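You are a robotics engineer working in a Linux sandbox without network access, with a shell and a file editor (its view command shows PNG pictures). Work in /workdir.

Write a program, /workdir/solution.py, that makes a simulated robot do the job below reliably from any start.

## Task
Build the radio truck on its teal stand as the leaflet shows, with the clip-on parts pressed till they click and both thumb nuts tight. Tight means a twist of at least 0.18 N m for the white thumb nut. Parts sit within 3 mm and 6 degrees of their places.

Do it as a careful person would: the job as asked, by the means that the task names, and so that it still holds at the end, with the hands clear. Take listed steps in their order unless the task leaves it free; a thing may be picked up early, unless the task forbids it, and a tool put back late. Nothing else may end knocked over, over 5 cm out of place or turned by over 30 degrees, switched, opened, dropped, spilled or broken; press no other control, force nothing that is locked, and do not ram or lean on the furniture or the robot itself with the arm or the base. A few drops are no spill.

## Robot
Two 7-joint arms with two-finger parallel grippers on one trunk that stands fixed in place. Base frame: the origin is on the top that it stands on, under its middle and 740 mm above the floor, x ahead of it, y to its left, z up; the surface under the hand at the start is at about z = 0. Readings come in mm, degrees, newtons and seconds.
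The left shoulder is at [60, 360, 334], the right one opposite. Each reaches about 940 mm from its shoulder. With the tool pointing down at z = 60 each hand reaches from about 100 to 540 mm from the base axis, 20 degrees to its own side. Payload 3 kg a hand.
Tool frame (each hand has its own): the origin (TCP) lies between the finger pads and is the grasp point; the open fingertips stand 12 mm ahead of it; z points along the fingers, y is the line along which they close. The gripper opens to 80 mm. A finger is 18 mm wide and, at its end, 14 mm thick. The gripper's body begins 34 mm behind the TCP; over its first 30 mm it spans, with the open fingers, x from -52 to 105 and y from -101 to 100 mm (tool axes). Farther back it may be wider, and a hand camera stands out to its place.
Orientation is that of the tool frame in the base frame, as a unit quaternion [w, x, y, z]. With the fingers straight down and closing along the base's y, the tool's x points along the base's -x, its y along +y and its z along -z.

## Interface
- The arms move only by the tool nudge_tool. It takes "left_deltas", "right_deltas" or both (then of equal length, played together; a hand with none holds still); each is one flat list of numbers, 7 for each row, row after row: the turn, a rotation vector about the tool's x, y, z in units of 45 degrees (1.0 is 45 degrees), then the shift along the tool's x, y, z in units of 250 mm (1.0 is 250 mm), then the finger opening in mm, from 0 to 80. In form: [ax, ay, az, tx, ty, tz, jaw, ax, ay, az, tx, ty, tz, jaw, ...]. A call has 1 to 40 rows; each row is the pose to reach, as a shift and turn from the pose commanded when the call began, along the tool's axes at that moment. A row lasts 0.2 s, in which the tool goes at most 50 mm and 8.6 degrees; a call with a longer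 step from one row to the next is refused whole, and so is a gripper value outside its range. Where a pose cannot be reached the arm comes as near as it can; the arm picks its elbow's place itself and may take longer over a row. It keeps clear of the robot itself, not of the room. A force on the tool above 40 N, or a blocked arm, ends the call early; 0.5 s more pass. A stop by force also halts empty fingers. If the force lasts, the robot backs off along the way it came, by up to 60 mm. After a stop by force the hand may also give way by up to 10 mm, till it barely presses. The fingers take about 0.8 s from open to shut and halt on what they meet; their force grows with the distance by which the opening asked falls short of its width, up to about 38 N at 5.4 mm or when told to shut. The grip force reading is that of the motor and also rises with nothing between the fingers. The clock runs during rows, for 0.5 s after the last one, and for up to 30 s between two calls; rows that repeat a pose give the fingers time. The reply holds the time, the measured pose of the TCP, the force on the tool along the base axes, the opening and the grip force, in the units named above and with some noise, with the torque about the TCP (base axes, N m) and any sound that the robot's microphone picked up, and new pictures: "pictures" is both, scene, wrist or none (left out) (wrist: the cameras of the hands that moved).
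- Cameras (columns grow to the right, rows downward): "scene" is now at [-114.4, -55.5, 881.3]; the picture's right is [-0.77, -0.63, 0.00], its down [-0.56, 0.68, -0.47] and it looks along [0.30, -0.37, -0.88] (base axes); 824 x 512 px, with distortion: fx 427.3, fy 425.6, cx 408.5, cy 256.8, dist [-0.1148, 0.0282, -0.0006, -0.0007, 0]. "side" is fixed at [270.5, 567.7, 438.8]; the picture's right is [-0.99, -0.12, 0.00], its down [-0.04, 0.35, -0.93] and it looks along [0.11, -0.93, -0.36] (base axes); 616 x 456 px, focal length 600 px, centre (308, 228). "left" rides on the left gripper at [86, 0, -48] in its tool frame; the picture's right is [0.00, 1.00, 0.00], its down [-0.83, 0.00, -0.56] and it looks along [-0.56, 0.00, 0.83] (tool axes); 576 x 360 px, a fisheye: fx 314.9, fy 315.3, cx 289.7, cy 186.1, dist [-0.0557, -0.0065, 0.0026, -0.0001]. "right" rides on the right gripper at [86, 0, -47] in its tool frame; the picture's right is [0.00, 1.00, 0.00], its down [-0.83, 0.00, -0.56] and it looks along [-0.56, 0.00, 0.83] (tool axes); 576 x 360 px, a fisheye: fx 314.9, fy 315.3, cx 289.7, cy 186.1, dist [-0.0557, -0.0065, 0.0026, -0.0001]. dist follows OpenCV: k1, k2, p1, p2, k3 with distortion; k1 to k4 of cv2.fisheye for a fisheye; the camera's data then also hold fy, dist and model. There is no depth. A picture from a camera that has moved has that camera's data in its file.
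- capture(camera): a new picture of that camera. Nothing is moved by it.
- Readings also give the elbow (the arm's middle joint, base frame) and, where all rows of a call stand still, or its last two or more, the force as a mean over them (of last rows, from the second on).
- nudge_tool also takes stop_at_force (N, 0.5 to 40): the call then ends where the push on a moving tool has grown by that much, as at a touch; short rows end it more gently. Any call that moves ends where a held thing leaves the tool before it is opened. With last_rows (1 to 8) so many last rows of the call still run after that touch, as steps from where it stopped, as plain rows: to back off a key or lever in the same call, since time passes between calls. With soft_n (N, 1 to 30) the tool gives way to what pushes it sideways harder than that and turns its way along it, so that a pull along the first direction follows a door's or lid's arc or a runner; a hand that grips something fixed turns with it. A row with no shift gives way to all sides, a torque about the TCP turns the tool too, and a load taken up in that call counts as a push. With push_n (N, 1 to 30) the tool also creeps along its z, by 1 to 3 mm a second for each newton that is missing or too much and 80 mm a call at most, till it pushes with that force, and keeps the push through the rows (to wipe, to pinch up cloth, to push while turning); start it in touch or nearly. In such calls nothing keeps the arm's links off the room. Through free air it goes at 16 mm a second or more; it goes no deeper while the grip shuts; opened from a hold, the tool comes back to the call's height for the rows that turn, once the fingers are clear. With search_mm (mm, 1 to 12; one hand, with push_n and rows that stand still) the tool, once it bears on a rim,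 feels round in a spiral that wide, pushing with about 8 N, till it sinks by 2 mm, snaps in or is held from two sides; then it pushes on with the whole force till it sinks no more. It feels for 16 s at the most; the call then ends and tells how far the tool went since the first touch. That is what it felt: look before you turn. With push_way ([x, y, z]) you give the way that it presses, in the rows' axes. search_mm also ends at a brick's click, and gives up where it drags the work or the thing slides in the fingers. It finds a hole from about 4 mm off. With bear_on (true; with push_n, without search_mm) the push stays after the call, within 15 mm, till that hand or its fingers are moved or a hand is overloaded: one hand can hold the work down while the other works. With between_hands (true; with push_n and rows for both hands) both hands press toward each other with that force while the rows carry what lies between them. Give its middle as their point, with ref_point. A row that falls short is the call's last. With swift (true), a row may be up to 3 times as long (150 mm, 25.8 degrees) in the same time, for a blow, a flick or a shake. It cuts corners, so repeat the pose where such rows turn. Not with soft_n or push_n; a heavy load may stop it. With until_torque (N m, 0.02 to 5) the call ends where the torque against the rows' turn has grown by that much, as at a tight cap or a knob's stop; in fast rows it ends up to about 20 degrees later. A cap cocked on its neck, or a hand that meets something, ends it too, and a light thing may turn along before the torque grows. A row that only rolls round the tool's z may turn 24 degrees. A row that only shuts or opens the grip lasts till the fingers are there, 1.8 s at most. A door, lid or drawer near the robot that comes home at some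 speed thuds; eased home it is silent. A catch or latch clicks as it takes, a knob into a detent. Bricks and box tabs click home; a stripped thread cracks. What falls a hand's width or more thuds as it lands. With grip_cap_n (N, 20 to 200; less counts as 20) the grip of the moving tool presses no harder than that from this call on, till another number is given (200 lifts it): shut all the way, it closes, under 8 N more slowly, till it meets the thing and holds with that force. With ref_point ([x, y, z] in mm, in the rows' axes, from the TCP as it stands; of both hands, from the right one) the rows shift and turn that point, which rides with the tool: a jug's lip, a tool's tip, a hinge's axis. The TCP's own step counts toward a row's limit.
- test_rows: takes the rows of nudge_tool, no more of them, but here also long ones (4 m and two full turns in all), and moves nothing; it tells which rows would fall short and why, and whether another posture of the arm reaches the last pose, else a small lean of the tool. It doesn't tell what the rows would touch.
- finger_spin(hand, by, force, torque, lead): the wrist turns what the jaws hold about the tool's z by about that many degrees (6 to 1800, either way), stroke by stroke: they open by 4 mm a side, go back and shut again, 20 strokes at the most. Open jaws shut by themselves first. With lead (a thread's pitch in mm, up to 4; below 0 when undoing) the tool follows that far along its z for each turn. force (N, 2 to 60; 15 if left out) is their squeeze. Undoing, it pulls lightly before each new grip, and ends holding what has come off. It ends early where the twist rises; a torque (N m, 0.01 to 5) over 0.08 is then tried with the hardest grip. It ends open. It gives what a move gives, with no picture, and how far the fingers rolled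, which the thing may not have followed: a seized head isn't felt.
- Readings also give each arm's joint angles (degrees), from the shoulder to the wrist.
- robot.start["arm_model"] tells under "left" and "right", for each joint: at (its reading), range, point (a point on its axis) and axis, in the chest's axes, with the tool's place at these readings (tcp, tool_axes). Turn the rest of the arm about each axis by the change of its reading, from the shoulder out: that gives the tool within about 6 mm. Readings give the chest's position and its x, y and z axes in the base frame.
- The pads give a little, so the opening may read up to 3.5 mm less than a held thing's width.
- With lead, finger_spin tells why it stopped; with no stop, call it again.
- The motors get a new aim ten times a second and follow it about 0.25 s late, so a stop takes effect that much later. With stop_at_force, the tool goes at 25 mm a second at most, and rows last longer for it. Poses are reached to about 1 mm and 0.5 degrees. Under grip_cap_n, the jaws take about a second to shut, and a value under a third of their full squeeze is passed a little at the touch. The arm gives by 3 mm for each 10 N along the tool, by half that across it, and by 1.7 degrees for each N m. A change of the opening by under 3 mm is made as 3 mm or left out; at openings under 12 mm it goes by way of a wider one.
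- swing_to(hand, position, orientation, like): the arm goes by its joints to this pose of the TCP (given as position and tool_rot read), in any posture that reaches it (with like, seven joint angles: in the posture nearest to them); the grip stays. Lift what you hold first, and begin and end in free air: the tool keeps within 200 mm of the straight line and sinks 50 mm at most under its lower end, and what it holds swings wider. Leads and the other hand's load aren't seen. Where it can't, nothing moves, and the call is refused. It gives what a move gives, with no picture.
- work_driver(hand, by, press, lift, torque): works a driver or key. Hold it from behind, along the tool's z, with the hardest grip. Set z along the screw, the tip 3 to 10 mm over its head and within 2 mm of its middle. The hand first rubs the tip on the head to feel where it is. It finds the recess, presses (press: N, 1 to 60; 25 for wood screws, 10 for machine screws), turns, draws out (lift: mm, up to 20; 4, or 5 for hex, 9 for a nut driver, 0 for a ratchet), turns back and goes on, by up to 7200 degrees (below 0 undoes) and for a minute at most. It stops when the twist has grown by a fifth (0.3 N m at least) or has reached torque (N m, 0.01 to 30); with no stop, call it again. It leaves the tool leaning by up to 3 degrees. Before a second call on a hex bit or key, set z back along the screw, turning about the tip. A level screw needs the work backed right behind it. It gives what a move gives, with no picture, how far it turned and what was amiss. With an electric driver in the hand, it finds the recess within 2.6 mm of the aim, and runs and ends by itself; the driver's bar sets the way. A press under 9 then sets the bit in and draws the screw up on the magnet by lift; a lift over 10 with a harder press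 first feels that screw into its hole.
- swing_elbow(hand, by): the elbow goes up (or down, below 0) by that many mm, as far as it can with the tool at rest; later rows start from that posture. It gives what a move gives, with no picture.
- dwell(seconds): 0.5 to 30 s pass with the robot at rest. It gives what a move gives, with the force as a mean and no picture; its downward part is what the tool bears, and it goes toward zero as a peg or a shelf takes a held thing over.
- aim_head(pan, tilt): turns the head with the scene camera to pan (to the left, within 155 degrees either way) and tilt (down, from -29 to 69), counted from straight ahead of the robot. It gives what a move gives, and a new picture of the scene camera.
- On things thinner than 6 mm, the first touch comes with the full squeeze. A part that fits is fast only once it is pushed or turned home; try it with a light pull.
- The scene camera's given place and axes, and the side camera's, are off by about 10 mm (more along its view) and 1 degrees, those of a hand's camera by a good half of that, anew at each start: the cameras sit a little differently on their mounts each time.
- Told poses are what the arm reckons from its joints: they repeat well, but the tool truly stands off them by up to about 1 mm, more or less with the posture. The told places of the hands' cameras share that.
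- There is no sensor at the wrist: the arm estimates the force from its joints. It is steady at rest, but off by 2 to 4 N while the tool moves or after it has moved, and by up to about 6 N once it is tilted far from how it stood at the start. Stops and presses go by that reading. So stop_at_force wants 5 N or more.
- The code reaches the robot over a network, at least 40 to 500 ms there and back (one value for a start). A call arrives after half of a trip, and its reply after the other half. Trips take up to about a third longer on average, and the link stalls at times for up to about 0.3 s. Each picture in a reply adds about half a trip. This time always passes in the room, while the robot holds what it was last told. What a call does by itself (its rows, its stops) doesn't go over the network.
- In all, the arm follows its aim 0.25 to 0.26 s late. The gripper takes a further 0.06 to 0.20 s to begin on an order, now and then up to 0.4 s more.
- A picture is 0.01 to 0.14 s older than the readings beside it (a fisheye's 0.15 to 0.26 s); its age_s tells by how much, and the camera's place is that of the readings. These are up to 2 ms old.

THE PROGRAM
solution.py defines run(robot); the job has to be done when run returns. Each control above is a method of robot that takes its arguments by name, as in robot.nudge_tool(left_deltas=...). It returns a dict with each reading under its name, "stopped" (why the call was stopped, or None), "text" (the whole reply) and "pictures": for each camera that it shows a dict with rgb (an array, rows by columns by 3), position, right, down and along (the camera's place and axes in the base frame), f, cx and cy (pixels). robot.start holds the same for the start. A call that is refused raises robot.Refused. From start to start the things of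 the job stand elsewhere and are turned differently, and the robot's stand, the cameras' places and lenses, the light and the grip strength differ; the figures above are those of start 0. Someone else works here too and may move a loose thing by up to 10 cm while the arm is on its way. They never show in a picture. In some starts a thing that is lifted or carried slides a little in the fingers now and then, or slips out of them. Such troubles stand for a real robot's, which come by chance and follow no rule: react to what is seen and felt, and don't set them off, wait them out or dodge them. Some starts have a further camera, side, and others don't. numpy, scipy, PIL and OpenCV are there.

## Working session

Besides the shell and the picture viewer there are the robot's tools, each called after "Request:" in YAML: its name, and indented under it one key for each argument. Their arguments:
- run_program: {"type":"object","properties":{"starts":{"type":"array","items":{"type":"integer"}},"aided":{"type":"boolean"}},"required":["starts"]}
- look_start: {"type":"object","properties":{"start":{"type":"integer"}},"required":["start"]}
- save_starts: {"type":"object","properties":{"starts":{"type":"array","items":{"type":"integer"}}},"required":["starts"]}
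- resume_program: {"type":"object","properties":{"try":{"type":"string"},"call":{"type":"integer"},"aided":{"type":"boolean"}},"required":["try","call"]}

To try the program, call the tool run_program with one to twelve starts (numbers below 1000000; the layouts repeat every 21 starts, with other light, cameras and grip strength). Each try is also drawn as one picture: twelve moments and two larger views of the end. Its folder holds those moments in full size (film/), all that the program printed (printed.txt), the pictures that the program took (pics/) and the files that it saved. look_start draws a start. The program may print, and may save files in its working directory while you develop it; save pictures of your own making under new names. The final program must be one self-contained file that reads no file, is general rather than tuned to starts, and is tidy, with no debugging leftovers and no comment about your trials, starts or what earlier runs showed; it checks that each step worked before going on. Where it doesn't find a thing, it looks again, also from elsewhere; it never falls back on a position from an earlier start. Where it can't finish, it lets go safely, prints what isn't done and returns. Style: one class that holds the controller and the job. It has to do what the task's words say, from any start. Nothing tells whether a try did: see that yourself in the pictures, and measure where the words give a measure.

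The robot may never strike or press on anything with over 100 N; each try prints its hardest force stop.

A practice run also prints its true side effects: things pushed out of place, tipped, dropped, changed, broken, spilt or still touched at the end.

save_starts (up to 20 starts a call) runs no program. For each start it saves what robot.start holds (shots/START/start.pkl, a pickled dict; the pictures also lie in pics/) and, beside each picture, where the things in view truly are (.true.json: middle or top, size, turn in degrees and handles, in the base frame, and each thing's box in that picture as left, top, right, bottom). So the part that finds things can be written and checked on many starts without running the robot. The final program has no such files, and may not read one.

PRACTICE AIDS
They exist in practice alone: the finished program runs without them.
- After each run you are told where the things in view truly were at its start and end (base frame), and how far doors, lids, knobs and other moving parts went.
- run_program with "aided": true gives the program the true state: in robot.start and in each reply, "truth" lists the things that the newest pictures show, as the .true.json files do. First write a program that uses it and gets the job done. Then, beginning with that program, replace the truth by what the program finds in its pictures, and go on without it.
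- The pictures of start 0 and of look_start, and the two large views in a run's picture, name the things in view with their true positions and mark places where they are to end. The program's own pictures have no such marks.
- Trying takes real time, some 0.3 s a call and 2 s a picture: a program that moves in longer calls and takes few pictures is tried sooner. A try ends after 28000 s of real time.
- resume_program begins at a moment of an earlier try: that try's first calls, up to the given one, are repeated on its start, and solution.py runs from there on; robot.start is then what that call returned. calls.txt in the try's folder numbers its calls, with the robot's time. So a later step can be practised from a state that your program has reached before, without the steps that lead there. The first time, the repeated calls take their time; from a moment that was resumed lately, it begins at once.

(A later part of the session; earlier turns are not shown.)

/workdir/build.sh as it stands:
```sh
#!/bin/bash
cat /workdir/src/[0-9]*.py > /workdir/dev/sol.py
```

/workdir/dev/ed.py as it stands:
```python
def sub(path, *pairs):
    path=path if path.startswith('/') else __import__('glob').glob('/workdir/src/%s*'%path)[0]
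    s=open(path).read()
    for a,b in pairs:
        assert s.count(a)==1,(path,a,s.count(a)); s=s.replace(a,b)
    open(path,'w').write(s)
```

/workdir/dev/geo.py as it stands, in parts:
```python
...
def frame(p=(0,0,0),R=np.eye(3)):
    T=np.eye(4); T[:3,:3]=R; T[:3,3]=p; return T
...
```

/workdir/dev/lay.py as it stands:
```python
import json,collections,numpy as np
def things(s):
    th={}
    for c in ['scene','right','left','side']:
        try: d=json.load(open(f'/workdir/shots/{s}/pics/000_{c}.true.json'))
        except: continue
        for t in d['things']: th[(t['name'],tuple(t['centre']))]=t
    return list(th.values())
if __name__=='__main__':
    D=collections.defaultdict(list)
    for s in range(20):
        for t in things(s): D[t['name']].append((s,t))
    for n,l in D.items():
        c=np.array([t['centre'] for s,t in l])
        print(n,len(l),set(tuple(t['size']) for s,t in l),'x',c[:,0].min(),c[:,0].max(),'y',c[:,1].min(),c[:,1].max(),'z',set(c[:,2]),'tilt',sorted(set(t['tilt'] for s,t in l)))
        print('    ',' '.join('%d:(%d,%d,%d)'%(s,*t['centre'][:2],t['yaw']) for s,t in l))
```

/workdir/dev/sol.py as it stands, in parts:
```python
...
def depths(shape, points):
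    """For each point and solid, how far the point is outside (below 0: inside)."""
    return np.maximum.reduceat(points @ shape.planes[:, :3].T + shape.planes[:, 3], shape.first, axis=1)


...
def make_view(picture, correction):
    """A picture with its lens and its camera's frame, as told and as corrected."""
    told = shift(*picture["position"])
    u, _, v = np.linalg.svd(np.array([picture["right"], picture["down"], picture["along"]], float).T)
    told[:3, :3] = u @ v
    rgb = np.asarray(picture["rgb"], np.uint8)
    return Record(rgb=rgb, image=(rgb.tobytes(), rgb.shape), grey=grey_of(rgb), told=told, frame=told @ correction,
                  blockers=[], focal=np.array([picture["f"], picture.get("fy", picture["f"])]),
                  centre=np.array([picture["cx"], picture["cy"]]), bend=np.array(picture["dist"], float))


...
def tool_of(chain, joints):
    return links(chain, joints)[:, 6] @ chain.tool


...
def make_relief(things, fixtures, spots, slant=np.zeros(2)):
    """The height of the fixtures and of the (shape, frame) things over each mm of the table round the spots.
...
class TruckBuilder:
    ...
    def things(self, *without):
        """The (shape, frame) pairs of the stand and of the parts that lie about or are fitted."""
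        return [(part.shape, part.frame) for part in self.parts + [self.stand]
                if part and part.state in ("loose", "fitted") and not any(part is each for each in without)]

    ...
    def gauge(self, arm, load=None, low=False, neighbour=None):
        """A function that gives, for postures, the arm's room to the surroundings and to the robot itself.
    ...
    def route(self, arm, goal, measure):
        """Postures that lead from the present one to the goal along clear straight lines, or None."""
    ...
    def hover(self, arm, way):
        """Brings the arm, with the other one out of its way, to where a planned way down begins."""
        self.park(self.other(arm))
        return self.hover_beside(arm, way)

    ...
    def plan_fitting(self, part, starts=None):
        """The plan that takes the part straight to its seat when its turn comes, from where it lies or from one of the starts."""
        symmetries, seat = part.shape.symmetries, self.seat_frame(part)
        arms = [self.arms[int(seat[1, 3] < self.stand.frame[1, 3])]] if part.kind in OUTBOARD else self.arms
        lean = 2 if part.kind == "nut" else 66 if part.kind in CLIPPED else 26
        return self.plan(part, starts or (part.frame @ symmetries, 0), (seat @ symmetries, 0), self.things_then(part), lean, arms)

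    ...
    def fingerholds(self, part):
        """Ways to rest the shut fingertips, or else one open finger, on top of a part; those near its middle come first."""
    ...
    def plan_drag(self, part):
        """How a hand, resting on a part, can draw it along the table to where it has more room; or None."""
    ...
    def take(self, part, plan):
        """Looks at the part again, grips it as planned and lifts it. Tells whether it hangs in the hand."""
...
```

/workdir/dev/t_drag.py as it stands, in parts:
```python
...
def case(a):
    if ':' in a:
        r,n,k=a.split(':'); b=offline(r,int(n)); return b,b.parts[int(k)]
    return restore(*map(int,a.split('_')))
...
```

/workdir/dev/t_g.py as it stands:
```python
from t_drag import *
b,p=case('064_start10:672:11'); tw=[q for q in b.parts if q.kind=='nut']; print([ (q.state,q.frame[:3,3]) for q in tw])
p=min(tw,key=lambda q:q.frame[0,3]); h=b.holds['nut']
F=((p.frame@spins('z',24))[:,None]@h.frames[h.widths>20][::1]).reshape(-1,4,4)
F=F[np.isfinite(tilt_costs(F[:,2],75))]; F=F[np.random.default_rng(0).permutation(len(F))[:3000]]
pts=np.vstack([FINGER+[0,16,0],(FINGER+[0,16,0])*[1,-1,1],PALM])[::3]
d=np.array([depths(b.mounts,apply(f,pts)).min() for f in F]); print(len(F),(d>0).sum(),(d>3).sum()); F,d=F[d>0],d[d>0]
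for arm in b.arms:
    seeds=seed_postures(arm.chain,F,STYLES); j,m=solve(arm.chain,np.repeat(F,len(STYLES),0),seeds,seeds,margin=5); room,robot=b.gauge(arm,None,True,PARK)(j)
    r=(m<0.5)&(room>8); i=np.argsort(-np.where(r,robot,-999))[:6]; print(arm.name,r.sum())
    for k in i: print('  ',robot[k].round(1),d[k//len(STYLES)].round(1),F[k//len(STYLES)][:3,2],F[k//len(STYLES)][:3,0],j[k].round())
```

```bash
cd /workdir/dev; sed -i 's/^d=np.array(\[depths(b.mounts,apply(f,pts)).min() for f in F\]); /d=np.array([depths(b.mounts,apply(f,pts)).min() for f in F]); print(np.sort(d)[::-1][:100:5].round(1)); k=d.argmax(); print(F[k]); D=depths(b.mounts,apply(F[k],pts)); print(np.unravel_index(D.argmin(),D.shape),pts[D.min(1).argmin()]); d=d+8; /' t_g.py; ../py t_g.py 2>&1 | cut -c1-200 | head -30; cat ../runs/065_start10/printed.txt | cut -c1-200 | head -40; cat x_probe2.py | head -40
```

```text
[('loose', array([  16.37, -257.48,    0.57])), ('loose', array([446.5 , -35.57,  -0.01]))]
[ -6.6  -7.9 -10.5 -11.6 -12.9 -13.2 -15.  -15.8 -17.2 -17.5 -18.  -18.6 -19.5 -20.8 -21.4 -21.8 -23.  -23.9 -25.4 -25.7]
[[  -0.42    0.87    0.26   13.89]
 [   0.74    0.49   -0.46 -253.09]
 [  -0.53   -0.     -0.85   16.62]
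 [   0.      0.      0.      1.  ]]
(np.int64(282), np.int64(11)) [-53.   0. -41.]
2112 6 0
left 44
   13.1 0.4 [-0.14 -0.51 -0.85] [ 0.23  0.82 -0.53] [ 62.  52.  40. 119.  49. -24. -76.]
   13.1 0.4 [-0.14 -0.51 -0.85] [ 0.23  0.82 -0.53] [ 62.  52.  40. 119.  49. -24. -76.]
   13.1 0.4 [-0.14 -0.51 -0.85] [ 0.23  0.82 -0.53] [  71.   48.   15.  101. -140.   -4.  114.]
   13.1 0.4 [-0.14 -0.51 -0.85] [ 0.23  0.82 -0.53] [  71.   48.   15.  101. -140.   -4.  114.]
   9.9 1.4 [ 0.26 -0.46 -0.85] [-0.42  0.74 -0.53] [  43.   60.   54.  116. -115.   51.  110.]
   9.9 1.4 [ 0.26 -0.46 -0.85] [-0.42  0.74 -0.53] [  43.   60.   54.  116. -115.   51.  110.]
right 6
   13.1 0.4 [-0.14 -0.51 -0.85] [ 0.23  0.82 -0.53] [ 103.   38.  -19.  154. -142.  -28.  -29.]
   13.1 0.4 [-0.14 -0.51 -0.85] [ 0.23  0.82 -0.53] [ 103.   38.  -19.  154. -142.  -28.  -29.]
   -17.0 1.4 [ 0.26 -0.46 -0.85] [-0.42  0.74 -0.53] [ 135.   39.  -22.  150. -157.  -28.  -30.]
   -17.0 1.4 [ 0.26 -0.46 -0.85] [-0.42  0.74 -0.53] [ 135.   39.  -22.  150. -157.  -28.  -30.]
   -41.4 0.1 [ 0.13 -0.51 -0.85] [-0.21  0.82 -0.53] [ 90.  39.  22. 150. 158. -28.  30.]
   -41.4 0.1 [ 0.13 -0.51 -0.85] [-0.21  0.82 -0.53] [ 90.  39.  22. 150. 158. -28.  30.]
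foot tips z100:116 z140:116 z170:96(he other arm) z200:116(he other arm) z230:132(he other arm) z260:132(he other arm) z290:116(he other arm)
foot down yaw0 no posture
foot down yaw90 z15:200 z50:200 z100:200 z150:164(he other arm) z200:200(he other arm)
foot down yaw180 z15:152 z50:152 z100:152(he other arm) z150:156(he other arm) z200:156(he other arm)
foot down yaw270 z15:204 z50:204 z100:200 z150:164(he other arm) z200:192(he other arm)
foot down open z15:164 z50:164 z100:152(he other arm) z150:116(he other arm)
mast x z20:52 z50:64 z80:44 z110:None z140:None z200:None z260:None
mast -y z20:64 z50:68 z80:48 z110:None z140:None z200:None
mast down yaw0 z15:124 z50:None z100:None z150:None
mast down yaw90 z15:136 z50:120 z100:None z150:None
mast down yaw180 z15:None z50:None z100:None z150:None
calls 79 39 s cpu 4 MB 201
import sys,os; sys.path.insert(0,'/workdir/dev')
from wrap import *
import re
def body(b):
    b.find_stand(); L,R=b.arms
    b.park(R); b.park(L); arm=L; rec=[]
    def probe(tag,c,a,R0,zs,far,jaw=0.,safe=260):
        out=turn('z',a)[:3,0]; F=lambda r,z:shift(c[0]+r*out[0],c[1]+r*out[1],z)@R0
        j,cost=b.best_postures(arm,F(far+20,safe)[None],STYLES)
        if not np.isfinite(cost[0]): print(tag,'no posture'); return
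        arm.jaw=jaw
        if not b.travel(arm,j[0]): print(tag,'no travel'); return
        b.set_jaw(arm,jaw); res=[]
        for z in zs:
            rs=far-4*np.arange(40); steps=[untwist(inv(arm.aim)@F(r,z)) for r in rs]
            t=b.robot.test_rows(**{arm.name+'_deltas':[float(v) for s in steps for v in (*s[3:]/45,*s[:3]/250,jaw)]})['text']
            m=re.search(r'\(row (\d+): ([^;]*)',t); r=m and rs[int(m.group(1))-1]
            res.append('z%d:%s%s'%(z,r,'' if not m or 'body' in m.group(2) else '('+m.group(2)[-12:]+')'))
            if m and 'body' in m.group(2): rec.append((tag,F(r+2,z),jaw,b.joints(arm)))
        print(tag,' '.join(res))
    T=lambda head,lean,yaw:turn('z',head)@turn('y',lean)@turn('z',yaw)@DOWN
    foot=(60,-360)
    probe('foot tips',foot,60,T(60,60,0),(100,140,170,200,230,260,290),200)
    for yaw in (0,90,180,270):
        probe('foot down yaw%d'%yaw,foot,50,T(50,0,yaw),(15,50,100,150,200),300)
    probe('foot down open',foot,50,T(50,30,90),(15,50,100,150),260,80.)
    probe('mast x',(0,0),0,T(0,55,0),(20,50,80,110,140,200,260),200,safe=200)
    probe('mast -y',(0,0),-50,T(0,40,0),(20,50,80,110,140,200),200,safe=200)
    for yaw in (0,90,180):
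        probe('mast down yaw%d'%yaw,(0,0),-20,T(0,0,yaw),(15,50,100,150),260,safe=200)
    pickle.dump(rec,open('probe.pkl','wb'))
run=runner(body)
```

```bash
cd /workdir/dev; cat > t_g.py <<'E'
from t_drag import *
b,p=case('064_start10:672:11'); tw=[q for q in b.parts if q.kind=='nut']
p=min(tw,key=lambda q:q.frame[0,3]); t=time.time()
for k,pl in enumerate(b.fingerholds(p)):
    m=b.gauge(pl.arm); t1=time.time(); r=b.route(pl.arm,pl.hover,m)
    print(pl.arm.name,round(pl.cost,1),pl.opening,pl.goal[:3,2],pl.goal[:3,0],pl.hover.round(),np.ravel(m(pl.hover)).round(),tool_of(pl.arm.chain,pl.hover)[0][2,3].round(),r and len(r),'%.0f %.0fs'%(time.time()-t1,time.time()-t),flush=True)
    if k>24: break
E
../py t_g.py 2>&1 | cut -c1-200 | head -30; sed -n '/def reach_down/,/def push/p' ../src/75_seat.py
```

```text
left 14.4 0 [ 0.46 -0.66 -0.59] [ 0.34 -0.48  0.81] [158.  60. -53. 105. 147. -14. 107.] [23.  8.] 133.0 None 2 3s
right 3.1 0 [ 0.46 -0.66 -0.59] [ 0.34 -0.48  0.81] [120.  -9.  -0. 169.  -4.  74.  -2.] [23.  8.] 133.0 None 2 5s
left 14.5 0 [ 0.46 -0.66 -0.59] [ 0.34 -0.48  0.81] [157.  61. -53. 105. 147. -14. 107.] [23.  7.] 133.0 None 2 7s
right 3.3 0 [ 0.46 -0.66 -0.59] [ 0.34 -0.48  0.81] [120.  -9.  -0. 170.  -5.  74.  -2.] [23.  7.] 133.0 None 1 8s
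left 2.7 80 [ 0.27 -0.47 -0.84] [-0.42  0.73 -0.54] [ 24.  42.  71. 128. -98.  48. 100.] [50. 13.] 164.0 2 0 9s
left 2.6 80 [ 0.23 -0.49 -0.84] [-0.35  0.76 -0.54] [  23.   43.   71.  128. -100.   45.   95.] [50. 13.] 164.0 2 0 10s
left 3.0 80 [ 0.25 -0.53 -0.81] [-0.34  0.73 -0.59] [  22.   43.   71.  129. -105.   45.   99.] [45. 14.] 164.0 2 0 10s
left 3.6 80 [ 0.6  -0.5  -0.63] [ 0.48 -0.4   0.78] [152.  57. -49. 102. 155. -27. 104.] [26. 12.] 133.0 None 2 14s
right 2.4 80 [ 0.6  -0.5  -0.63] [ 0.48 -0.4   0.78] [118. -11.  -0. 170. -18.  71.  -8.] [26. 12.] 133.0 None 1 15s
right 3.0 80 [ 0.57 -0.48 -0.67] [ 0.51 -0.43  0.74] [156. -23. -43. 171. -29.  78.   1.] [41. 13.] 149.0 None 1 16s
left 4.2 80 [ 0.62 -0.52 -0.59] [ 0.45 -0.38  0.81] [154.  60. -51. 101. 155. -27. 107.] [23. 12.] 133.0 None 2 19s
right 2.8 80 [ 0.62 -0.52 -0.59] [ 0.45 -0.38  0.81] [121. -12.  -0. 168. -16.  76.  -8.] [38. 15.] 148.0 None 1 21s
left 4.1 80 [ 0.62 -0.52 -0.59] [ 0.45 -0.38  0.81] [154.  60. -52. 102. 155. -26. 107.] [23. 13.] 133.0 None 1 22s
right 2.7 80 [ 0.62 -0.52 -0.59] [ 0.45 -0.38  0.81] [119.  -8.  -1. 168. -18.  73.  -7.] [23. 13.] 133.0 None 2 24s
left 3.9 80 [ 0.6  -0.5  -0.63] [ 0.48 -0.4   0.78] [151.  57. -49. 100. 155. -28. 104.] [26. 11.] 133.0 None 2 26s
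right 2.7 80 [ 0.6  -0.5  -0.63] [ 0.48 -0.4   0.78] [120. -18.  -0. 170. -16.  78.  -9.] [30. 17.] 163.0 None 1 27s
right 3.2 80 [ 0.69 -0.48 -0.54] [ 0.45 -0.31  0.84] [124. -15.  -0. 167. -18.  84. -10.] [47. 25.] 178.0 None 2 30s
    def reach_down(self, plan, goal):
        """Brings the hovering hand's fingertips just over the spot that they are to press."""
        self.set_jaw(plan.arm, plan.opening)
        return (self.glide(plan.arm, shift(z=12) @ goal) and self.glide(plan.arm, shift(z=2) @ goal, rest=2, stop_at_force=12)
                or self.shun(plan.arm, plan))

    def steady(self, part, arm):
        """Rests the other hand on the far post if pressing the part would tip the chassis.

        Gives the (arm, frame) pairs that are to push along with the arm, or None if the other hand can't get there."""
        if part.kind not in OUTBOARD:
            return []
        plan = self.plan_steadying(part, arm, self.joints(arm))
        self.note("steady", plan and plan.cost)
        if plan and self.hover_beside(plan.arm, plan) and self.reach_down(plan, plan.goal):
            return [(plan.arm, plan.goal)]
        return None

    def push(self, hands, level):
```

```bash
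cd /workdir/dev; cat > e1.py <<'E'
from ed import sub
sub('60_',('''                if plan:
                    plan.arm, plan.opening = arm, 80 * bool(aside)
                    yield plan''','''                if plan and plan.cost < 6 and self.route(arm, plan.hover, self.gauge(arm, neighbour=PARK)):
                    plan.arm, plan.opening = arm, 80 * bool(aside)
                    yield plan'''),
('''np.arange(0, 97, 6)[:, None]''','''np.arange(0, 153, 8)[:, None]'''),
('''        relief = make_relief(self.things(part), self.fixtures, spots)
        for plan in self.fingerholds(part):''','''        relief, found = make_relief(self.things(part), self.fixtures, spots), []
        for plan in islice(self.fingerholds(part), 12):'''),
('''            if gains.max() > 0.25:
                plan.step = frames.reshape(-1, 4, 4)[gains.argmax()]
                return plan
        return None''','''            plan.step = frames.reshape(-1, 4, 4)[gains.argmax()]
            found += [(plan.cost / 4 - gains.max(), plan)] * bool(gains.max() > 0.08)
            if len(found) == 4:
                break
        return min(found, key=lambda pair: pair[0])[1] if found else None'''))
E
../py e1.py; head -20 ../src/10_geo.py
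```

```text
"""Builds the radio truck on its stand. Lengths are in mm, angles in degrees, forces in N."""
from functools import lru_cache
from types import SimpleNamespace as Record

import cv2
import numpy as np
from numpy.linalg import inv, norm
from scipy.optimize import least_squares
from scipy.sparse.csgraph import dijkstra
from scipy.spatial import ConvexHull, cKDTree
from scipy.spatial.distance import cdist
from scipy.spatial.transform import Rotation


# ---------------------------------------------------------------- frames and solids

def shift(x=0.0, y=0.0, z=0.0):
    frame = np.eye(4)
    frame[:3, 3] = x, y, z
    return frame
```

```bash
cd /workdir/dev; sed -i 's/^from functools import lru_cache/from functools import lru_cache\nfrom itertools import islice/' ../src/10_geo.py; ../build.sh; cat > t_g.py <<'E'
from t_drag import *
b,p=case('064_start10:672:11'); tw=[q for q in b.parts if q.kind=='nut']
p=min(tw,key=lambda q:q.frame[0,3]); t=time.time()
pl=b.plan_drag(p); print(' drag',pl and (pl.arm.name,pl.cost,pl.goal[:3,3],pl.goal[:3,2],pl.goal[:3,0],pl.step[:2,3],pl.opening),'%.0fs'%(time.time()-t))
p.frame=pl.step@p.frame; pl=b.plan_fitting(p); print(pl and pl.cost)
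E
../py t_g.py 2>&1 | cut -c1-200 | head -30; (../py t_all.py 2 3 10 0 1 6 8 > /tmp/a1.txt 2>&1 &) ; sed -n '/^def mark_support/,$p' ../src/35_detect.py
```

```text
 drag ('left', np.float64(2.7352828855718627), array([  51.86, -226.37,   28.86]), array([ 0.27, -0.47, -0.84]), array([-0.42,  0.73, -0.54]), array([124.71,  72.  ]), 80) 33s
0.9218198481981437
def mark_support(views, shape, frame, others):
    """Whether the pictures show the shape's marks (up to 1), their places without them (down to -1), or neither (0)."""
    values = []
    for view in views:
        for *patches, difference in shape.marks:
            patches = [apply(frame, points) for points in patches]
            patches = [points[in_sight(view, points, [(shape, frame), *others])] for points in patches]
            if min(map(len, patches)) > 3:
                on, beside = (hues_at(view, points).mean(0) for points in patches)
                values.append(np.clip((on - beside) @ difference / np.square(difference).sum() - 1, -1, 1))
    return sum(values) / (len(values) + 2)


def right_way(views, shape, frame, others, up=(0, 0, 1)):
    """Of the frame and its look-alike, the one that the marks speak for; in doubt, the one that has this side up."""
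    return max((frame, frame @ shape.look_alike), key=lambda each: mark_support(views, shape, each, others) + 0.15 * each[2, :3] @ up)


def paint_support(views, shape, frame, others=()):
    """How well the pictures show each of the shape's paints where it should be, set off from what is round it (0 to 1)."""
    spots, marks = apply(frame, shape.spots), []
    ring = spins("z", 24)[:, :3, 0] * (shape.radius + 4)
    for view in views:
        shown = in_sight(view, spots, [(shape, frame), *others])
        if len(shown):
            inside, outside = hues_at(view, spots[shown]), hues_at(view, apply(frame, shape.middle) + ring @ view.frame[:3, :3].T)
            paints = np.array(list(PAINTS.values()))[shape.paints[shown]] * [1, 1, 1, 1.2, 1.2, 2]
            contrast = norm(inside - np.clip(inside, *np.percentile(outside, (30, 70), 0)), axis=1) / 0.1 - 0.2
            marks += zip(shape.paints[shown], likeness(inside, paints) * np.clip(np.maximum(contrast, norm(inside, axis=1) / 0.4 - 1), 0, 1))
    paints, values = np.reshape(marks, (-1, 2)).T
    counts = np.bincount(paints.astype(int))
    weights = np.minimum(counts, 8) / np.maximum(counts, 1)
    return float(weights[paints.astype(int)] @ values / max(1, weights @ counts))


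def merit_of(views, shape, frame, others):
    return support(views, shape, frame, others)[0] + 0.5 * paint_support(views, shape, frame, others)


def make_map(views, low, high, screens=()):
    """Stacks the views into colours and level edges of the space over a patch of the table, as far as no screen hides it."""
    grid = np.mgrid[low[0]:high[0]:CELL, low[1]:high[1]:CELL].transpose(1, 2, 0)
    sums = np.zeros((len(LEVELS),) + grid.shape[:2] + (6,), np.float32)
    for view in views:
        eye = view.frame[:3, 3]
        coarse = np.dstack([grid[::4, ::4], np.full(grid[::4, ::4].shape[:2], 10)])
        distance, pixels = norm(coarse - eye, axis=2), project(view, coarse)
        weight = in_picture(view, pixels, 8) * np.clip(3 * eye[2] / distance - 1.6, 0, 1) * (250 / np.maximum(distance, 200))
        for shape, frame in [*view.blockers, *screens]:
            weight[weight > 0] *= ~hidden(shape, frame, coarse[weight > 0], eye)
        weight = cv2.blur(cv2.erode(weight.astype(np.float32), np.ones((3, 3))), (3, 3))
        if weight.sum() < 10:
            continue
        left, top, width, height = cv2.boundingRect((weight > 0).astype(np.uint8))
        inner = np.s_[top:top + height, left:left + width]
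        fine = np.mgrid[0:4 * height - 3, 0:4 * width - 3][::-1].transpose(1, 2, 0) / 4
        weight = sample(weight[inner], fine)[..., None]
        for level, height in enumerate(LEVELS):
            pixels = sample(project(view, coarse[inner] + [0, 0, height - 10]).astype(np.float32), fine)
            image = sample(smoothed(view.image), pixels) * (100 / view.grey)
            layer = np.dstack([image, edge_field(image), np.ones_like(weight)]) * weight * in_picture(view, pixels)[..., None]
            sums[level, 4 * top:4 * top + len(fine), 4 * left:4 * left + fine.shape[1]] += layer
    weights = sums[..., 5:]
    colours = (sums[..., :3] + 1) / (weights + 0.01) + 2
    ground = cv2.resize(colours[0].mean(2), None, fx=0.25, fy=0.25, interpolation=cv2.INTER_AREA)
    ground = cv2.medianBlur(np.clip(ground, 0, 255).astype(np.uint8), 7)
    ground = cv2.blur(cv2.morphologyEx(ground, cv2.MORPH_CLOSE, np.ones((13, 13))), (5, 5))
    colours /= cv2.resize(ground, grid.shape[1::-1])[..., None] + np.float32(1)
    return Record(low=np.array(low[:2], float), grid=grid, colours=colours, edges=sums[..., 3:5] / (weights + 0.3),
                  seen=weights[2, ..., 0])


def evidence(chart):
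    """Per level, how well each cell bears out an edge of each direction and each paint (0 to 100), with a rim round it."""
    angles = 2 * np.pi * np.arange(BINS) / BINS
    stack = np.zeros((len(LEVELS), GLINT + 1) + tuple(np.add(chart.seen.shape, 2 * RIM)), np.int8)
    for layers, colours, edges in zip(stack[..., RIM:-RIM, RIM:-RIM], chart.colours, chart.edges):
        edges = cv2.GaussianBlur(edges, (0, 0), 0.7)
        for layer, angle in zip(layers, angles):
            layer[:] = 100 * (edges[..., 1] * np.sin(angle) - edges[..., 0] * np.cos(angle))
        features = hues(colours)
        for layer, paint in zip(layers[BINS:], PAINTS.values()):
            layer[:] = 100 * likeness(features, np.float32(paint))
        ridge = features[..., 2] - cv2.GaussianBlur(features[..., 2], (0, 0), 4)
        layers[GLINT] = np.clip(np.minimum(ridge, features[..., 2] + 0.02) * 8, -1, 1.2) * layers[BINS + list(PAINTS).index("metal")]
        layers[BINS + list(PAINTS).index("metal")] *= abs(features[..., 2]) > 0.09
    return stack


def offsets(stack, points, layers):
    """Places in the flattened stack of points given from the chart's corner."""
    cells = (points[:, :2] / CELL).round().astype(int) + RIM
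    return np.array([abs(points[:, 2:] - LEVELS).argmin(1), layers, *cells.T]).T @ stack.strides


def scan(stack, cells, template, turns):
    """For each cell, a template's best score over the given turns, and that turn."""
    scores, flat = [], stack.ravel()
    for angle in turns:
        frame = turn("z", angle)
        bins = ((template.angles + angle) * BINS / 180).round().astype(int) % BINS
        edges, spots = offsets(stack, apply(frame, template.edges), bins), offsets(stack, apply(frame, template.spots), template.paints)
        scores.append(flat[cells + edges[:, None]].mean(0) + 0.4 * flat[cells + spots[:, None]].mean(0))
    return np.max(scores, 0) / 100, np.array(turns)[np.argmax(scores, 0)]


def proposals(chart, stack, busy, shape, templates, count):
    """The best scoring frames of a shape by each of the templates, among the busy cells of the chart."""
    paint, size = BINS + np.bincount(shape.paints).argmax(), int(shape.radius / CELL / 1.5) | 1
    share = cv2.blur(stack[1:8, paint, RIM:-RIM, RIM:-RIM].max(0).astype(np.float32), (size, size))
    busy = busy & (cv2.dilate(share, np.ones((size, size))) > (-1 if shape.gleam else 15))
    cells, places, found = np.argwhere(busy) @ stack.strides[2:], chart.grid[busy], []
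    for template in templates if len(cells) else ():
        scores, turns = scan(stack, cells, template, template.turns)
        for _ in range(count):
            best = scores.argmax()
            found.append((scores[best], shift(*places[best]) @ turn("z", turns[best]) @ template.pose))
            scores[norm(places - places[best], axis=1) < 7] = -1
    return sorted(found, key=lambda each: -each[0])


def footprint(chart, shape, frame, margin):
    mask = np.zeros(chart.seen.shape, np.uint8)
    cells = ((apply(frame, shape.skin)[:, :2] - chart.low) / CELL).round().astype(int)
    mask[tuple(cells[((cells >= 0) & (cells < mask.shape)).all(1)].T)] = 1
    return cv2.distanceTransform(1 - mask, cv2.DIST_L2, 3) <= margin / CELL


def overlap(shape, frame, others):
    """The largest share of a shape that lies well inside one of the others."""
    points = apply(frame, shape.skin[::3])
    return max([(depths(other, apply(inv(place), points)).min(1) < -1.5).mean() for other, place in others
                if norm(apply(place, other.middle) - apply(frame, shape.middle)) < other.radius + shape.radius] + [0])


def settle(views, shape, frame, others):
    """Fits a resting shape to the pictures; where it leans on one of the others, it may be raised and tilted."""
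    middle = shift(*apply(frame, shape.middle))
    members = [(shape, inv(middle) @ frame)]
    flat = shift(z=-apply(frame, shape.corners)[:, 2].min()) @ frame
    leans = overlap(shape, shift(z=-2) @ flat, others) > 0 or abs(flat[2, 3] - frame[2, 3]) > 2
    spread = (3, 3, 3, 5, 5, 4) if leans else (3, 3, 0.5, 0.4, 0.4, 4)
    return fit(views, members, middle, spread, others=others) @ members[0][1]


def pin_down(views, shape, frame, others, span, loyalty=0):
    """The best fit of a resting shape near the frame, either way round; turning it round costs the loyalty."""
    middle = shift(*apply(frame, shape.middle))
    others = [(other, place) for other, place in others
              if norm(apply(place, other.middle) - middle[:3, 3]) < other.radius + shape.radius + 70]
    upright = shape.symmetries[:, :3, :3] @ frame[2, :3] @ frame[2, :3] > 0.98
    step = min(6, 150 / shape.radius)
    turns = [(0,)] if upright.sum() > 2 else [(angle - step, angle, angle + step) for angle in (0, 180)[:3 - upright.sum()]]
    options = [frame] + [search(views, shape, frame, span, np.outer(each, (0, 0, 1)), others) for each in turns]
    options = [settle(views, shape, option, others) for option in options]
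    return max(options, key=lambda option: merit_of(views, shape, option, others) - loyalty * apart(option, frame)[1] / 180)


def find_near(views, shape, seat, others):
    """The frame of a part that should be on its seat but may be askew, and the merit of that fit."""
    turns = np.mgrid[-2:3, -2:3, -1:2].reshape(3, -1).T * min(12, 400 / shape.radius) @ seat[:3, :3].T
    options = [seat] + [search(views[-1:], shape, seat, 9, each, others) for each in (turns, [(0, 0, 180)])]
    options = [fit(views, [(shape, np.eye(4))], option, (2, 2, 2, 2, 2, 3), others=others) for option in options]
    merits = [merit_of(views, shape, option, others) + 0.08 * (option is options[0]) for option in options]
    return options[np.argmax(merits)], max(merits)


def find_parts(chart, views, kit, kinds, others, allowed, tumbled, doubt):
    """Yields (kind, frame, merit) for those of the kinds that the chart shows, given the (shape, frame) pairs known.

    Unless they may have tumbled, parts that stand firmly are only sought the right way up.
    doubt gives for a kind and a frame what is to be taken off its merit."""
    stack, others = evidence(chart), list(others)
    strength = cv2.dilate(cv2.blur(norm(chart.edges[1:7], axis=3).max(0), (5, 5)), np.ones((17, 17)))
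    busy = allowed & (chart.seen > 0.1) & ((strength > 0.18) | (norm(hues(chart.colours[3]), axis=2) > 0.3))
    busy[1::2], busy[:, 1::2] = False, False
    for shape, frame in others:
        if shape is not kit["stand"]:
            busy &= ~footprint(chart, shape, frame, 3)
            stack[:, :, RIM:-RIM, RIM:-RIM] *= ~footprint(chart, shape, frame, 1)
    for kind in sorted(kinds, key=FINDING_ORDER.index):
        shape, options = kit[kind], []
        templates = [each for each in shape.templates
                     if tumbled or each.pose[2, 2] > (-0.5 if kind in UNSTEADY else 0.99)]
        for score, frame in proposals(chart, stack, busy, shape, templates, 6)[:10]:
            near = best_views(views, apply(frame, shape.middle), 6)
            if near and score > 0.3:
                frame = settle(near, shape, frame, others)
                if overlap(shape, frame, others) < 0.03:
                    hidden_away = support(near, shape, frame, others)[1] < 40
                    options.append((merit_of(near, shape, frame, others) + 0.6 * score - 0.3 * hidden_away - doubt(kind, frame), frame))
        merit, frame = max(options, key=lambda each: each[0], default=(0, None))
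        if merit > 0.62:
            near = best_views(views, apply(frame, shape.middle), 8)
            frame = right_way(near, shape, pin_down(near, shape, frame, others, shape.radius / 6), others)
            others.append((shape, frame))
            busy &= ~footprint(chart, shape, frame, 6)
            stack[:, :, RIM:-RIM, RIM:-RIM] *= ~footprint(chart, shape, frame, 2)
            yield kind, frame, merit


def long_lines(chart, axis, length):
    """Where the chart has a long straight edge on the table whose normal is the given axis."""
    strength = np.maximum(chart.edges[0, ..., 0] * (2 * axis - 1), 0)
    strength = cv2.dilate(strength, np.ones((3, 1) if axis == 0 else (1, 3)))
    size = int(length / CELL) | 1
    return cv2.blur(strength, (size, 1) if axis == 0 else (1, size))


def find_wall(chart, nearest):
    """The y of the crease between the table and the wall on the right, or None."""
    ys = chart.grid[0, :, 1]
    seen = chart.seen > 0.3
    profile = (long_lines(chart, 1, 10) * seen).sum(0) / (seen.sum(0) + 60) * (ys < nearest)
    return ys[profile > 0.6 * profile.max()].max() + 3 if profile.max() > 0.25 else None


def find_easels(chart, nearest):
    """The foot's x and the span in y of each leaflet."""
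    feature = np.log(chart.colours[0, ..., 0] / chart.colours[0, ..., 2])
    paper = cv2.blur(((feature > 0.07) & (feature < 0.35)).astype(np.float32), (21, 5))
    feet = (long_lines(chart, 0, 30) > 0.25) & (np.roll(paper, -5, 0) > 0.45) & (chart.grid[..., 0] > nearest)
    feet = cv2.morphologyEx(feet.astype(np.uint8), cv2.MORPH_CLOSE, np.ones((1, 41)))
    count, labels = cv2.connectedComponents(feet)
    found = []
    for label in range(1, count):
        xs, ys = chart.grid[labels == label].T
        ends = ys.min() - 4, ys.max() + (4 if ys.max() < chart.grid[0, -1, 1] - 30 else 600)
        if np.ptp(ys) > (200 if ends[1] - ends[0] < 600 else 30):
            found.append((np.percentile(xs, 5), *ends))
    return found


def resting_poses(shape, symmetries):
    """The frames in which the shape rests on a table, with its middle over the origin; upright comes first."""
    points = shape.middle + np.mgrid[-11:12, -11:12, -11:12].reshape(3, -1).T * np.ptp(shape.corners, axis=0) / 23
    shape.centre = points[depths(shape, points).min(1) < 0].mean(0)
    planes = np.unique(ConvexHull(shape.corners).equations.round(4) + 0.0, axis=0)
    heights = -(planes[:, :3] @ shape.centre + planes[:, 3])
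    feet = shape.centre + planes[:, :3] * heights[:, None]
    stable = (feet @ planes[:, :3].T + planes[:, 3]).max(1) < 0.02
    downs = []
    for down in sorted(planes[stable, :3], key=lambda way: round(way[2], 2) + abs(way[1]) / 10):
        if all((symmetries[:, :3, :3] @ down @ known).max() < 0.96 for known in downs):
            downs.append(unit(down * (abs(down) > 0.03)))
    poses = []
    for down in downs:
        axis = np.cross(down, [0, 0, -1]) if abs(down[2]) < 0.9999 else np.array([0, 1, 0])
        pose = twist(np.r_[0, 0, 0, unit(axis) * np.degrees(np.arccos(np.clip(-down[2], -1, 1)))])
        poses.append(shift(*-apply(pose, shape.middle)[:2], -apply(pose, shape.corners)[:, 2].min()) @ pose)
    return poses


def make_template(shape, pose, dice):
    """The level edges and painted spots that a resting shape shows from above, and the turns that tell it apart."""
    eyes = [np.array([x, y, 300.0]) for x, y in ((0, 0), (150, 40), (-40, 150), (-150, -40), (40, -150))]
    points, tangents = map(np.vstack, zip(*(outline(shape, pose, eye) for eye in eyes)))
    level = dice.choice(np.flatnonzero((abs(tangents[:, 2]) < 0.6) & (points[:, 2] < LEVELS[-1] + 4)), 110)
    spots = apply(pose, shape.spots)
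    shown = np.flatnonzero((sum(~hidden(shape, pose, spots, eye) for eye in eyes) >= 3) & (spots[:, 2] < LEVELS[-1] + 4))
    shown = shown[np.linspace(0, len(shown) - 1, 40).astype(int)]
    alike = (shape.symmetries[:, :3, :3] @ pose[2, :3] @ pose[2, :3] > 0.999).sum()
    span = norm(points[:, :2], axis=1).max()
    return Record(pose=pose, edges=points[level], angles=np.degrees(np.arctan2(tangents[level, 0], -tangents[level, 1])),
                  spots=spots[shown], paints=BINS + shape.paints[shown],
                  turns=np.arange(0, 360 / alike, min(15, 190 / span)))


def make_kit():
    """The shape of each kind of part, with its symmetries and a template for each resting pose."""
    kit, dice = {}, np.random.default_rng(0)
    for kind, solids in SOLIDS.items():
        shape = kit[kind] = make_shape(solids)
        shape.symmetries, shape.gleam = SYMMETRIES[kind], make_shape(GLEAM) if kind == "exhaust" else None
        shape.look_alike, shape.marks = TELLTALES.get(kind, (np.eye(4), []))
        inside = depths(shape, shape.skin)
        colours = shape.colours[np.where(inside < 0.01, np.arange(len(solids)), -1).argmax(1)]
        groups = [dice.permutation(np.flatnonzero(colours == paint)) for paint in PAINTS]
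        groups = [group[:int(6 * len(group) ** 0.5)] for group in groups]
        shape.spots, shape.paints = shape.skin[np.concatenate(groups)], np.repeat(range(len(PAINTS)), list(map(len, groups)))
        poses = [pose for pose in resting_poses(shape, shape.symmetries) if apply(pose, shape.centre)[2] < 45]
        shape.templates = [make_template(shape, pose, dice) for pose in poses if kind != "stand"]
    for template in kit["exhaust"].templates:
        template.spots = apply(template.pose, np.linspace((0, 0, 3), (0, 0, 40), 20))
        template.paints = np.full(20, GLINT)
    return kit


def best_views(views, point, count):
    """The nearest views that have the point well inside their picture and in plain sight."""
    shown = [view for view in views if in_picture(view, project(view, point), 12)
             and not any(hidden(*blocker, point[None], view.frame[:3, 3])[0] for blocker in view.blockers)]
    return sorted(shown, key=lambda view: norm(view.frame[:3, 3] - point))[:count]
```

```bash
cd /workdir/dev; cat t_stock.py; cat sv.py | head -60; ls ../runs/064_start0 | head -30
```

```text
from off import *
from sv import true_frames
import sys
def survey_of(n):
    for run in ('058','059','056'):
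        g=sorted(glob.glob(f'/workdir/runs/{run}_start{n}/state*.pkl'),key=lambda f:int(f.split('state')[-1][:-4]))
        if g: return f'{run}_start{n}',int(g[0].split('state')[-1][:-4])
def stock(n):
    run,k=survey_of(n); b=offline(run,k); b.parts=[]; b.set_stand(b.stand.frame); b.look_round=lambda:b.first_views; b.quiet=('found',); t=time.time()
    M={}; fp=find_parts
    import sol
    def spy(*a):
        for kind,frame,merit in fp(*a): M[tuple(frame[:3,3].round(2))]=merit; yield kind,frame,merit
    sol.find_parts=spy; b.take_stock(); sol.find_parts=fp
    TF=true_frames(n,b.kit); out=[]
    for p in b.parts:
        if p.state=='lost': out.append(p.kind+':LOST'); continue
        c=[T for k,T in TF if k==p.kind]; m=M[tuple(p.frame[:3,3].round(2))]
        if not c and m<1: out+= ['%s(%d,%d):%.2f'%(p.kind[:3],*p.frame[:2,3],m)]
        if not c: continue
        d=min(norm(apply(T,p.shape.middle)-apply(p.frame,p.shape.middle)) for T in c); a=min(apart(T@S,p.frame)[1] for T in c for S in p.shape.symmetries)
        if d>3.5 or a>12 or m<0.9: out.append('%s:d%.0f a%.0f m%.2f'%(p.kind,d,a,m))
    pickle.dump((b.stand.frame,b.room,[(p.frame,p.state) for p in b.parts]),open(f'/tmp/stock{n}.pkl','wb'))
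    y=b.stand.frame[1,3]; x=b.stand.frame[0,3]
    print(n,b.stand.frame[:2,3].round(),'%.0fs'%(time.time()-t),*out,flush=True)
if __name__=='__main__':
    for n in map(int,sys.argv[1:]): stock(n)
    import resource; print(resource.getrusage(0).ru_maxrss//1000,'MB')
from sol import *
import pickle,glob,time
np.set_printoptions(suppress=True,precision=2,linewidth=200)
def dress(v):
    v.image=(v.rgb.tobytes(),v.rgb.shape); v.grey=grey_of(v.rgb); return v
def survey(n):
    d=pickle.load(open(sorted(glob.glob(f'/workdir/runs/*_start{n}/survey.pkl'))[-1],'rb')); d['views']=[dress(v) for v in d['views']]; return d
def sheet(ims,n,name):
    h=max(i.shape[0] for i in ims); w=max(i.shape[1] for i in ims); ims=[np.pad(i,((0,h-i.shape[0]),(0,w-i.shape[1]),(0,0))) for i in ims]
    ims+=[ims[0]*0]*(-len(ims)%n); cv2.imwrite(name,np.vstack([np.hstack(ims[i:i+n]) for i in range(0,len(ims),n)]))
from lay import things
NAMES={'truck chassis':'chassis','truck battery':'battery','truck body':'body','truck motor':'motor','radio receiver':'receiver','truck bumper':'bumper','white thumb nut':'nut','truck seat':'seat','truck aerial':'aerial','exhaust stack':'exhaust'}
def true_frames(n,SH):
    out=[]
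    for t in things(n%21):
        k=NAMES.get(t['name'],t['name']); T=turn('z',t['yaw'])
        if t['tilt']>45: T=T@(turn('z',180)@turn('y',-90) if k=='bull bar' else turn('y',t['tilt']))
        T[:3,3]=np.array(t['centre'])-T[:3,:3]@SH[k].middle
        if t['tilt'] in(0,90,97): T[2,3]-=apply(T,SH[k].corners)[:,2].min()
        out.append((k,T))
    return out
calls.txt
film
film.png
log.txt
pics
printed.txt
solution.py
state1015.pkl
state1058.pkl
state106.pkl
state1132.pkl
state1190.pkl
state1201.pkl
state1224.pkl
state1251.pkl
state1281.pkl
state130.pkl
state1314.pkl
state1366.pkl
state154.pkl
state173.pkl
state199.pkl
state219.pkl
state238.pkl
state261.pkl
state284.pkl
state304.pkl
state325.pkl
state342.pkl
state362.pkl
```

```bash
cd /workdir/dev; sed -i "s/^def survey_of(n):/def survey_of(n):\n    if isinstance(n,str):\n        g=sorted(glob.glob(f'\/workdir\/runs\/{n}\/state*.pkl'),key=lambda f:int(f.split('state')[-1][:-4])); return n,int(g[0].split('state')[-1][:-4])/; s/run,k=survey_of(n); b=offline(run,k);/run,k=survey_of(n); n=int(run.split('start')[-1])%21; b=offline(run,k);/; s/for n in map(int,sys.argv\[1:\]): stock(n)/for n in sys.argv[1:]: stock(int(n) if n.isdigit() else n)/" t_stock.py; ../py t_stock.py 064_start0 064_start10 064_start2 064_start3 2>&1 | cut -c1-200 | head -30; cat /tmp/a1.txt | cut -c1-400
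```

```text
87 gears [-0.65 0.47]
0 [ 324. -299.] 36s motor:d1 a1 m0.85 exhaust:d1 a1 m0.80
88 gears [0.41 -0.52]
10 [326.  -1.] 35s chassis:d1 a0 m0.89
84 gears [0.50 -0.56]
2 [325.  -0.] 33s exhaust:d1 a90 m0.80
83 gears [0.49 -0.50]
3 [324.   0.] 33s
817 MB
2 [325.51  -0.18] 34s 332MB >plai:r0.6/0.0 >cab:l1.2/0.5 >exha:l4.7/2.4 (10s) >bull:l0.8/2.6 >roll:r1.0/3.8 ROLL =r3.8 >exha:l1.2/2.7 EXHAU=l2.7
3 [324.48   0.05] 73s 452MB >aeri:r0.6/0.3 >body:l1.1/0.4 >seat:r1.0/0.1 >roll:r0.9/4.1 >nut:r0.5/0.1 (13s) >aeri:l0.6/0.4 >moto:r3.9/2.0 MOTOR=l2.0(26s) >cab:l0.6/0.2 >bump:r0.4/1.2 BULL =r3.6 >nut:l1.8/0.1 >roll:r1.5/3.8 ROLL =r3.8 >exha:l1.5/2.4
```

```bash
cd /workdir; for d in runs/060* runs/064*; do echo $d $(grep -h "^calls" $d/printed.txt) $(grep -c . $d/calls.txt) $(ls $d/pics | wc -l); done; free -m; df -h /workdir | tail -1; du -sh runs; cat dev/full.py; grep -n "lru_cache" -A3 src/*.py | head -40
```

```text
runs/060_start4 calls 1337 1735 s cpu 195 MB 741 1337 638
runs/060_start5 calls 839 1020 s cpu 205 MB 761 839 496
runs/060_start7 calls 819 1147 s cpu 141 MB 755 819 418
runs/060_start9 calls 925 1346 s cpu 145 MB 750 925 438
runs/064_start0 calls 1393 1900 s cpu 299 MB 741 1393 682
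runs/064_start10 calls 747 1348 s cpu 657 MB 898 747 384
runs/064_start2 calls 1033 1469 s cpu 186 MB 744 1033 536
runs/064_start3 calls 959 2086 s cpu 933 MB 918 959 598
               total        used        free      shared  buff/cache   available
Mem:            3984         541        3020          13         662        3443
Swap:              0           0           0
/dev/vda        252G  8.6G   73G  11% /
5.4G	runs
import sys,os; sys.path.insert(0,'/workdir/dev')
from wrap import *
run=runner(lambda b: b.build())
src/10_geo.py:2:from functools import lru_cache
src/10_geo.py-3-from itertools import islice
src/10_geo.py-4-from types import SimpleNamespace as Record
src/10_geo.py-5-
--
src/30_vision.py:23:@lru_cache(12)
src/30_vision.py-24-def smoothed(image):
src/30_vision.py-25-    return cv2.GaussianBlur(np.frombuffer(image[0], np.uint8).reshape(image[1]).astype(np.float32), (0, 0), 0.6)
src/30_vision.py-26-
--
src/30_vision.py:151:@lru_cache(24)
src/30_vision.py-152-def field_of(image, blur):
src/30_vision.py-153-    return cv2.GaussianBlur(field_of(image, 0), (0, 0), blur) if blur else edge_field(smoothed(image))
src/30_vision.py-154-
```

```bash
cd /workdir/dev; sed -n '/^def make_hull/,/^def make_shape/p;/^def depths/,/^def /p;/^def cast/,/^def /p' ../src/10_geo.py | head -70
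```

```text
def make_hull(solids):
    """The face planes of a union of convex solids, and a ball round them."""
    faces = [ConvexHull(corners).equations for corners, _ in solids]
    planes = [each[np.unique(each.round(4) + 0.0, axis=0, return_index=True)[1]] for each in faces]
    corners = np.vstack([corners for corners, _ in solids])
    middle = (corners.min(0) + corners.max(0)) / 2
    return Record(planes=np.vstack(planes), first=np.cumsum([0] + [len(each) for each in planes[:-1]]), corners=corners,
                  colours=np.array([colour for _, colour in solids]), middle=middle,
                  radius=norm(corners - middle, axis=1).max())


def make_shape(solids, spacing=1.5):
def depths(shape, points):
    """For each point and solid, how far the point is outside (below 0: inside)."""
    return np.maximum.reduceat(points @ shape.planes[:, :3].T + shape.planes[:, 3], shape.first, axis=1)


def cast(shape, origins, ways):
def cast(shape, origins, ways):
    """For each ray and solid, how far along the ray it enters and leaves."""
    slope = (ways @ shape.planes[:, :3].T).astype(np.float32)
    slope[abs(slope) < 1e-7] = 1e-7
    reach = -(np.atleast_2d(origins) @ shape.planes[:, :3].T + shape.planes[:, 3]).astype(np.float32) / slope
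    return (np.maximum.reduceat(np.where(slope < 0, reach, -1e9), shape.first, axis=1),
            np.minimum.reduceat(np.where(slope > 0, reach, 1e9), shape.first, axis=1))


def hidden(shape, frame, points, eye):
```

```bash
cd /workdir/dev; cat > e1.py <<'E'
from ed import sub
sub('10_',('''(below 0: inside)."""
    return np.maximum.reduceat(points @''','''(below 0: inside)."""
    if len(points) > 8000:
        return np.vstack([depths(shape, half) for half in np.array_split(points, 2)])
    return np.maximum.reduceat(points @'''))
sub('30_',('''    rgb = np.asarray(picture["rgb"], np.uint8)
    return Record(rgb=rgb, image=(rgb.tobytes(), rgb.shape), grey''','''    image = np.asarray(picture["rgb"], np.uint8).tobytes(), np.shape(picture["rgb"])
    rgb = np.frombuffer(image[0], np.uint8).reshape(image[1])
    return Record(rgb=rgb, image=image, grey'''))
sub('35_',('''    weights = sums[..., 5:]
    colours = (sums[..., :3] + 1) / (weights + 0.01) + 2
''','''    colours, edges, seen = sums[..., :3], sums[..., 3:5], sums[2, ..., 5]
    for layer in sums:
        layer[..., :3] = (layer[..., :3] + 1) / (layer[..., 5:] + 0.01) + 2
        layer[..., 3:5] /= layer[..., 5:] + 0.3
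'''),
('''colours=colours, edges=sums[..., 3:5] / (weights + 0.3),
                  seen=weights[2, ..., 0])''','''colours=colours, edges=edges, seen=seen)'''),
('''        scores.append(flat[cells + edges[:, None]].mean(0) + 0.4 * flat[cells + spots[:, None]].mean(0))''',
'''        edges, spots = (np.array([flat[start:].take(cells) for start in starts]).mean(0, np.float32) for starts in (edges, spots))
        scores.append(edges + 0.4 * spots)'''))
sub('/workdir/dev/wrap.py',("v.image=(v.rgb.tobytes(),v.rgb.shape)","v.image=(v.rgb.tobytes(),v.rgb.shape); v.rgb=np.frombuffer(v.image[0],np.uint8).reshape(v.image[1])"))
E
../py e1.py; ../build.sh; ../py t_mem.py 2>&1 | cut -c1-200 | head -40;  ../py t_stock.py 064_start0 064_start10 2>&1 | cut -c1-200 | head -30; cat /tmp/a1.txt | cut -c1-400 | tail -4
```

```text
imp 99
init 140 152
load 254 254 33
make_map before 0 peak +198 after +124 rss 344
open [124. 159.]
evidence before 124 peak +176 after +160 rss 520
proposals before 313 peak +78 after +0 rss 509
87 found exhaust 0.80 [230.3 -149.6 7.0] [1.0 -0.0 0.0]
87 gears [-0.65 0.47]
290 558
87 gears [-0.65 0.47]
0 [ 324. -299.] 31s motor:d1 a1 m0.85 exhaust:d1 a1 m0.80
88 gears [0.41 -0.52]
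10 [326.  -1.] 34s chassis:d1 a0 m0.89
612 MB
3 [324.48   0.05] 73s 452MB >aeri:r0.6/0.3 >body:l1.1/0.4 >seat:r1.0/0.1 >roll:r0.9/4.1 >nut:r0.5/0.1 (13s) >aeri:l0.6/0.4 >moto:r3.9/2.0 MOTOR=l2.0(26s) >cab:l0.6/0.2 >bump:r0.4/1.2 BULL =r3.6 >nut:l1.8/0.1 >roll:r1.5/3.8 ROLL =r3.8 >exha:l1.5/2.4
10 [325.71  -0.72] 68s 610MB >plai:l0.3/0.0 >seat:r0.6/0.1 >bull:r0.3/2.5 >roll:r3.2/4.2 >exha:r1.2/2.7 (10s) >chas:l4.6/1.0 >moto:r0.8/1.5 >rece:r2.3/0.4 >bump:l0.8/1.2 DRAG:nut:l2.3[118.  68.] >nut:l0.9/0.4 NUT=l0.4(31s) ROLL =r3.8 >exha:l2.1/2.4
0 [ 324.56 -299.25] 166s 610MB >aeri:l0.4/0.2 >plai:r1.2/0.4 >gear:r0.9/0.0 >cab:r3.0/0.4 >rece:r1.6/0.7 >batt:l1.5/0.7 >beac:l3.7/0.3 >chas:r1.4/1.1 >exha:r1.9/2.6 >nut:l2.8/1.1 >nut:l2.0/0.3 >bump:r2.0/1.3 (130s) >bull:r0.5/2.3 >body:r0.4/1.8 ROLL =r3.3 >seat:r0.5/0.5 EXHAU=r2.7 >beac:r4.4/0.6
1 [325.84   0.09] 42s 610MB >seat:l0.4/0.1 >bull:r1.0/2.7 >spar:r0.8/0.3 >rece:r0.8/0.4 >beac:l0.9/0.5 >exha:l2.9/2.4 >nut:l0.8/0.2 >bump:l1.0/1.0 (19s) >batt:r1.2/0.6 BULL =r2.7 >roll:r3.4/3.8 ROLL =r3.8 EXHAU=l3.2
```

```bash
cd /workdir; cat /tmp/a1.txt | cut -c1-400 | tail -2; pkill -f t_all.py; ./build.sh; cp dev/full.py solution.py
(while true; do free -m | awk 'NR==2{print $3}'; sleep 10; done > /tmp/mem.txt 2>&1 &)
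```

```text
0 [ 324.56 -299.25] 166s 610MB >aeri:l0.4/0.2 >plai:r1.2/0.4 >gear:r0.9/0.0 >cab:r3.0/0.4 >rece:r1.6/0.7 >batt:l1.5/0.7 >beac:l3.7/0.3 >chas:r1.4/1.1 >exha:r1.9/2.6 >nut:l2.8/1.1 >nut:l2.0/0.3 >bump:r2.0/1.3 (130s) >bull:r0.5/2.3 >body:r0.4/1.8 ROLL =r3.3 >seat:r0.5/0.5 EXHAU=r2.7 >beac:r4.4/0.6
1 [325.84   0.09] 42s 610MB >seat:l0.4/0.1 >bull:r1.0/2.7 >spar:r0.8/0.3 >rece:r0.8/0.4 >beac:l0.9/0.5 >exha:l2.9/2.4 >nut:l0.8/0.2 >bump:l1.0/1.0 (19s) >batt:r1.2/0.6 BULL =r2.7 >roll:r3.4/3.8 ROLL =r3.8 EXHAU=l3.2
```

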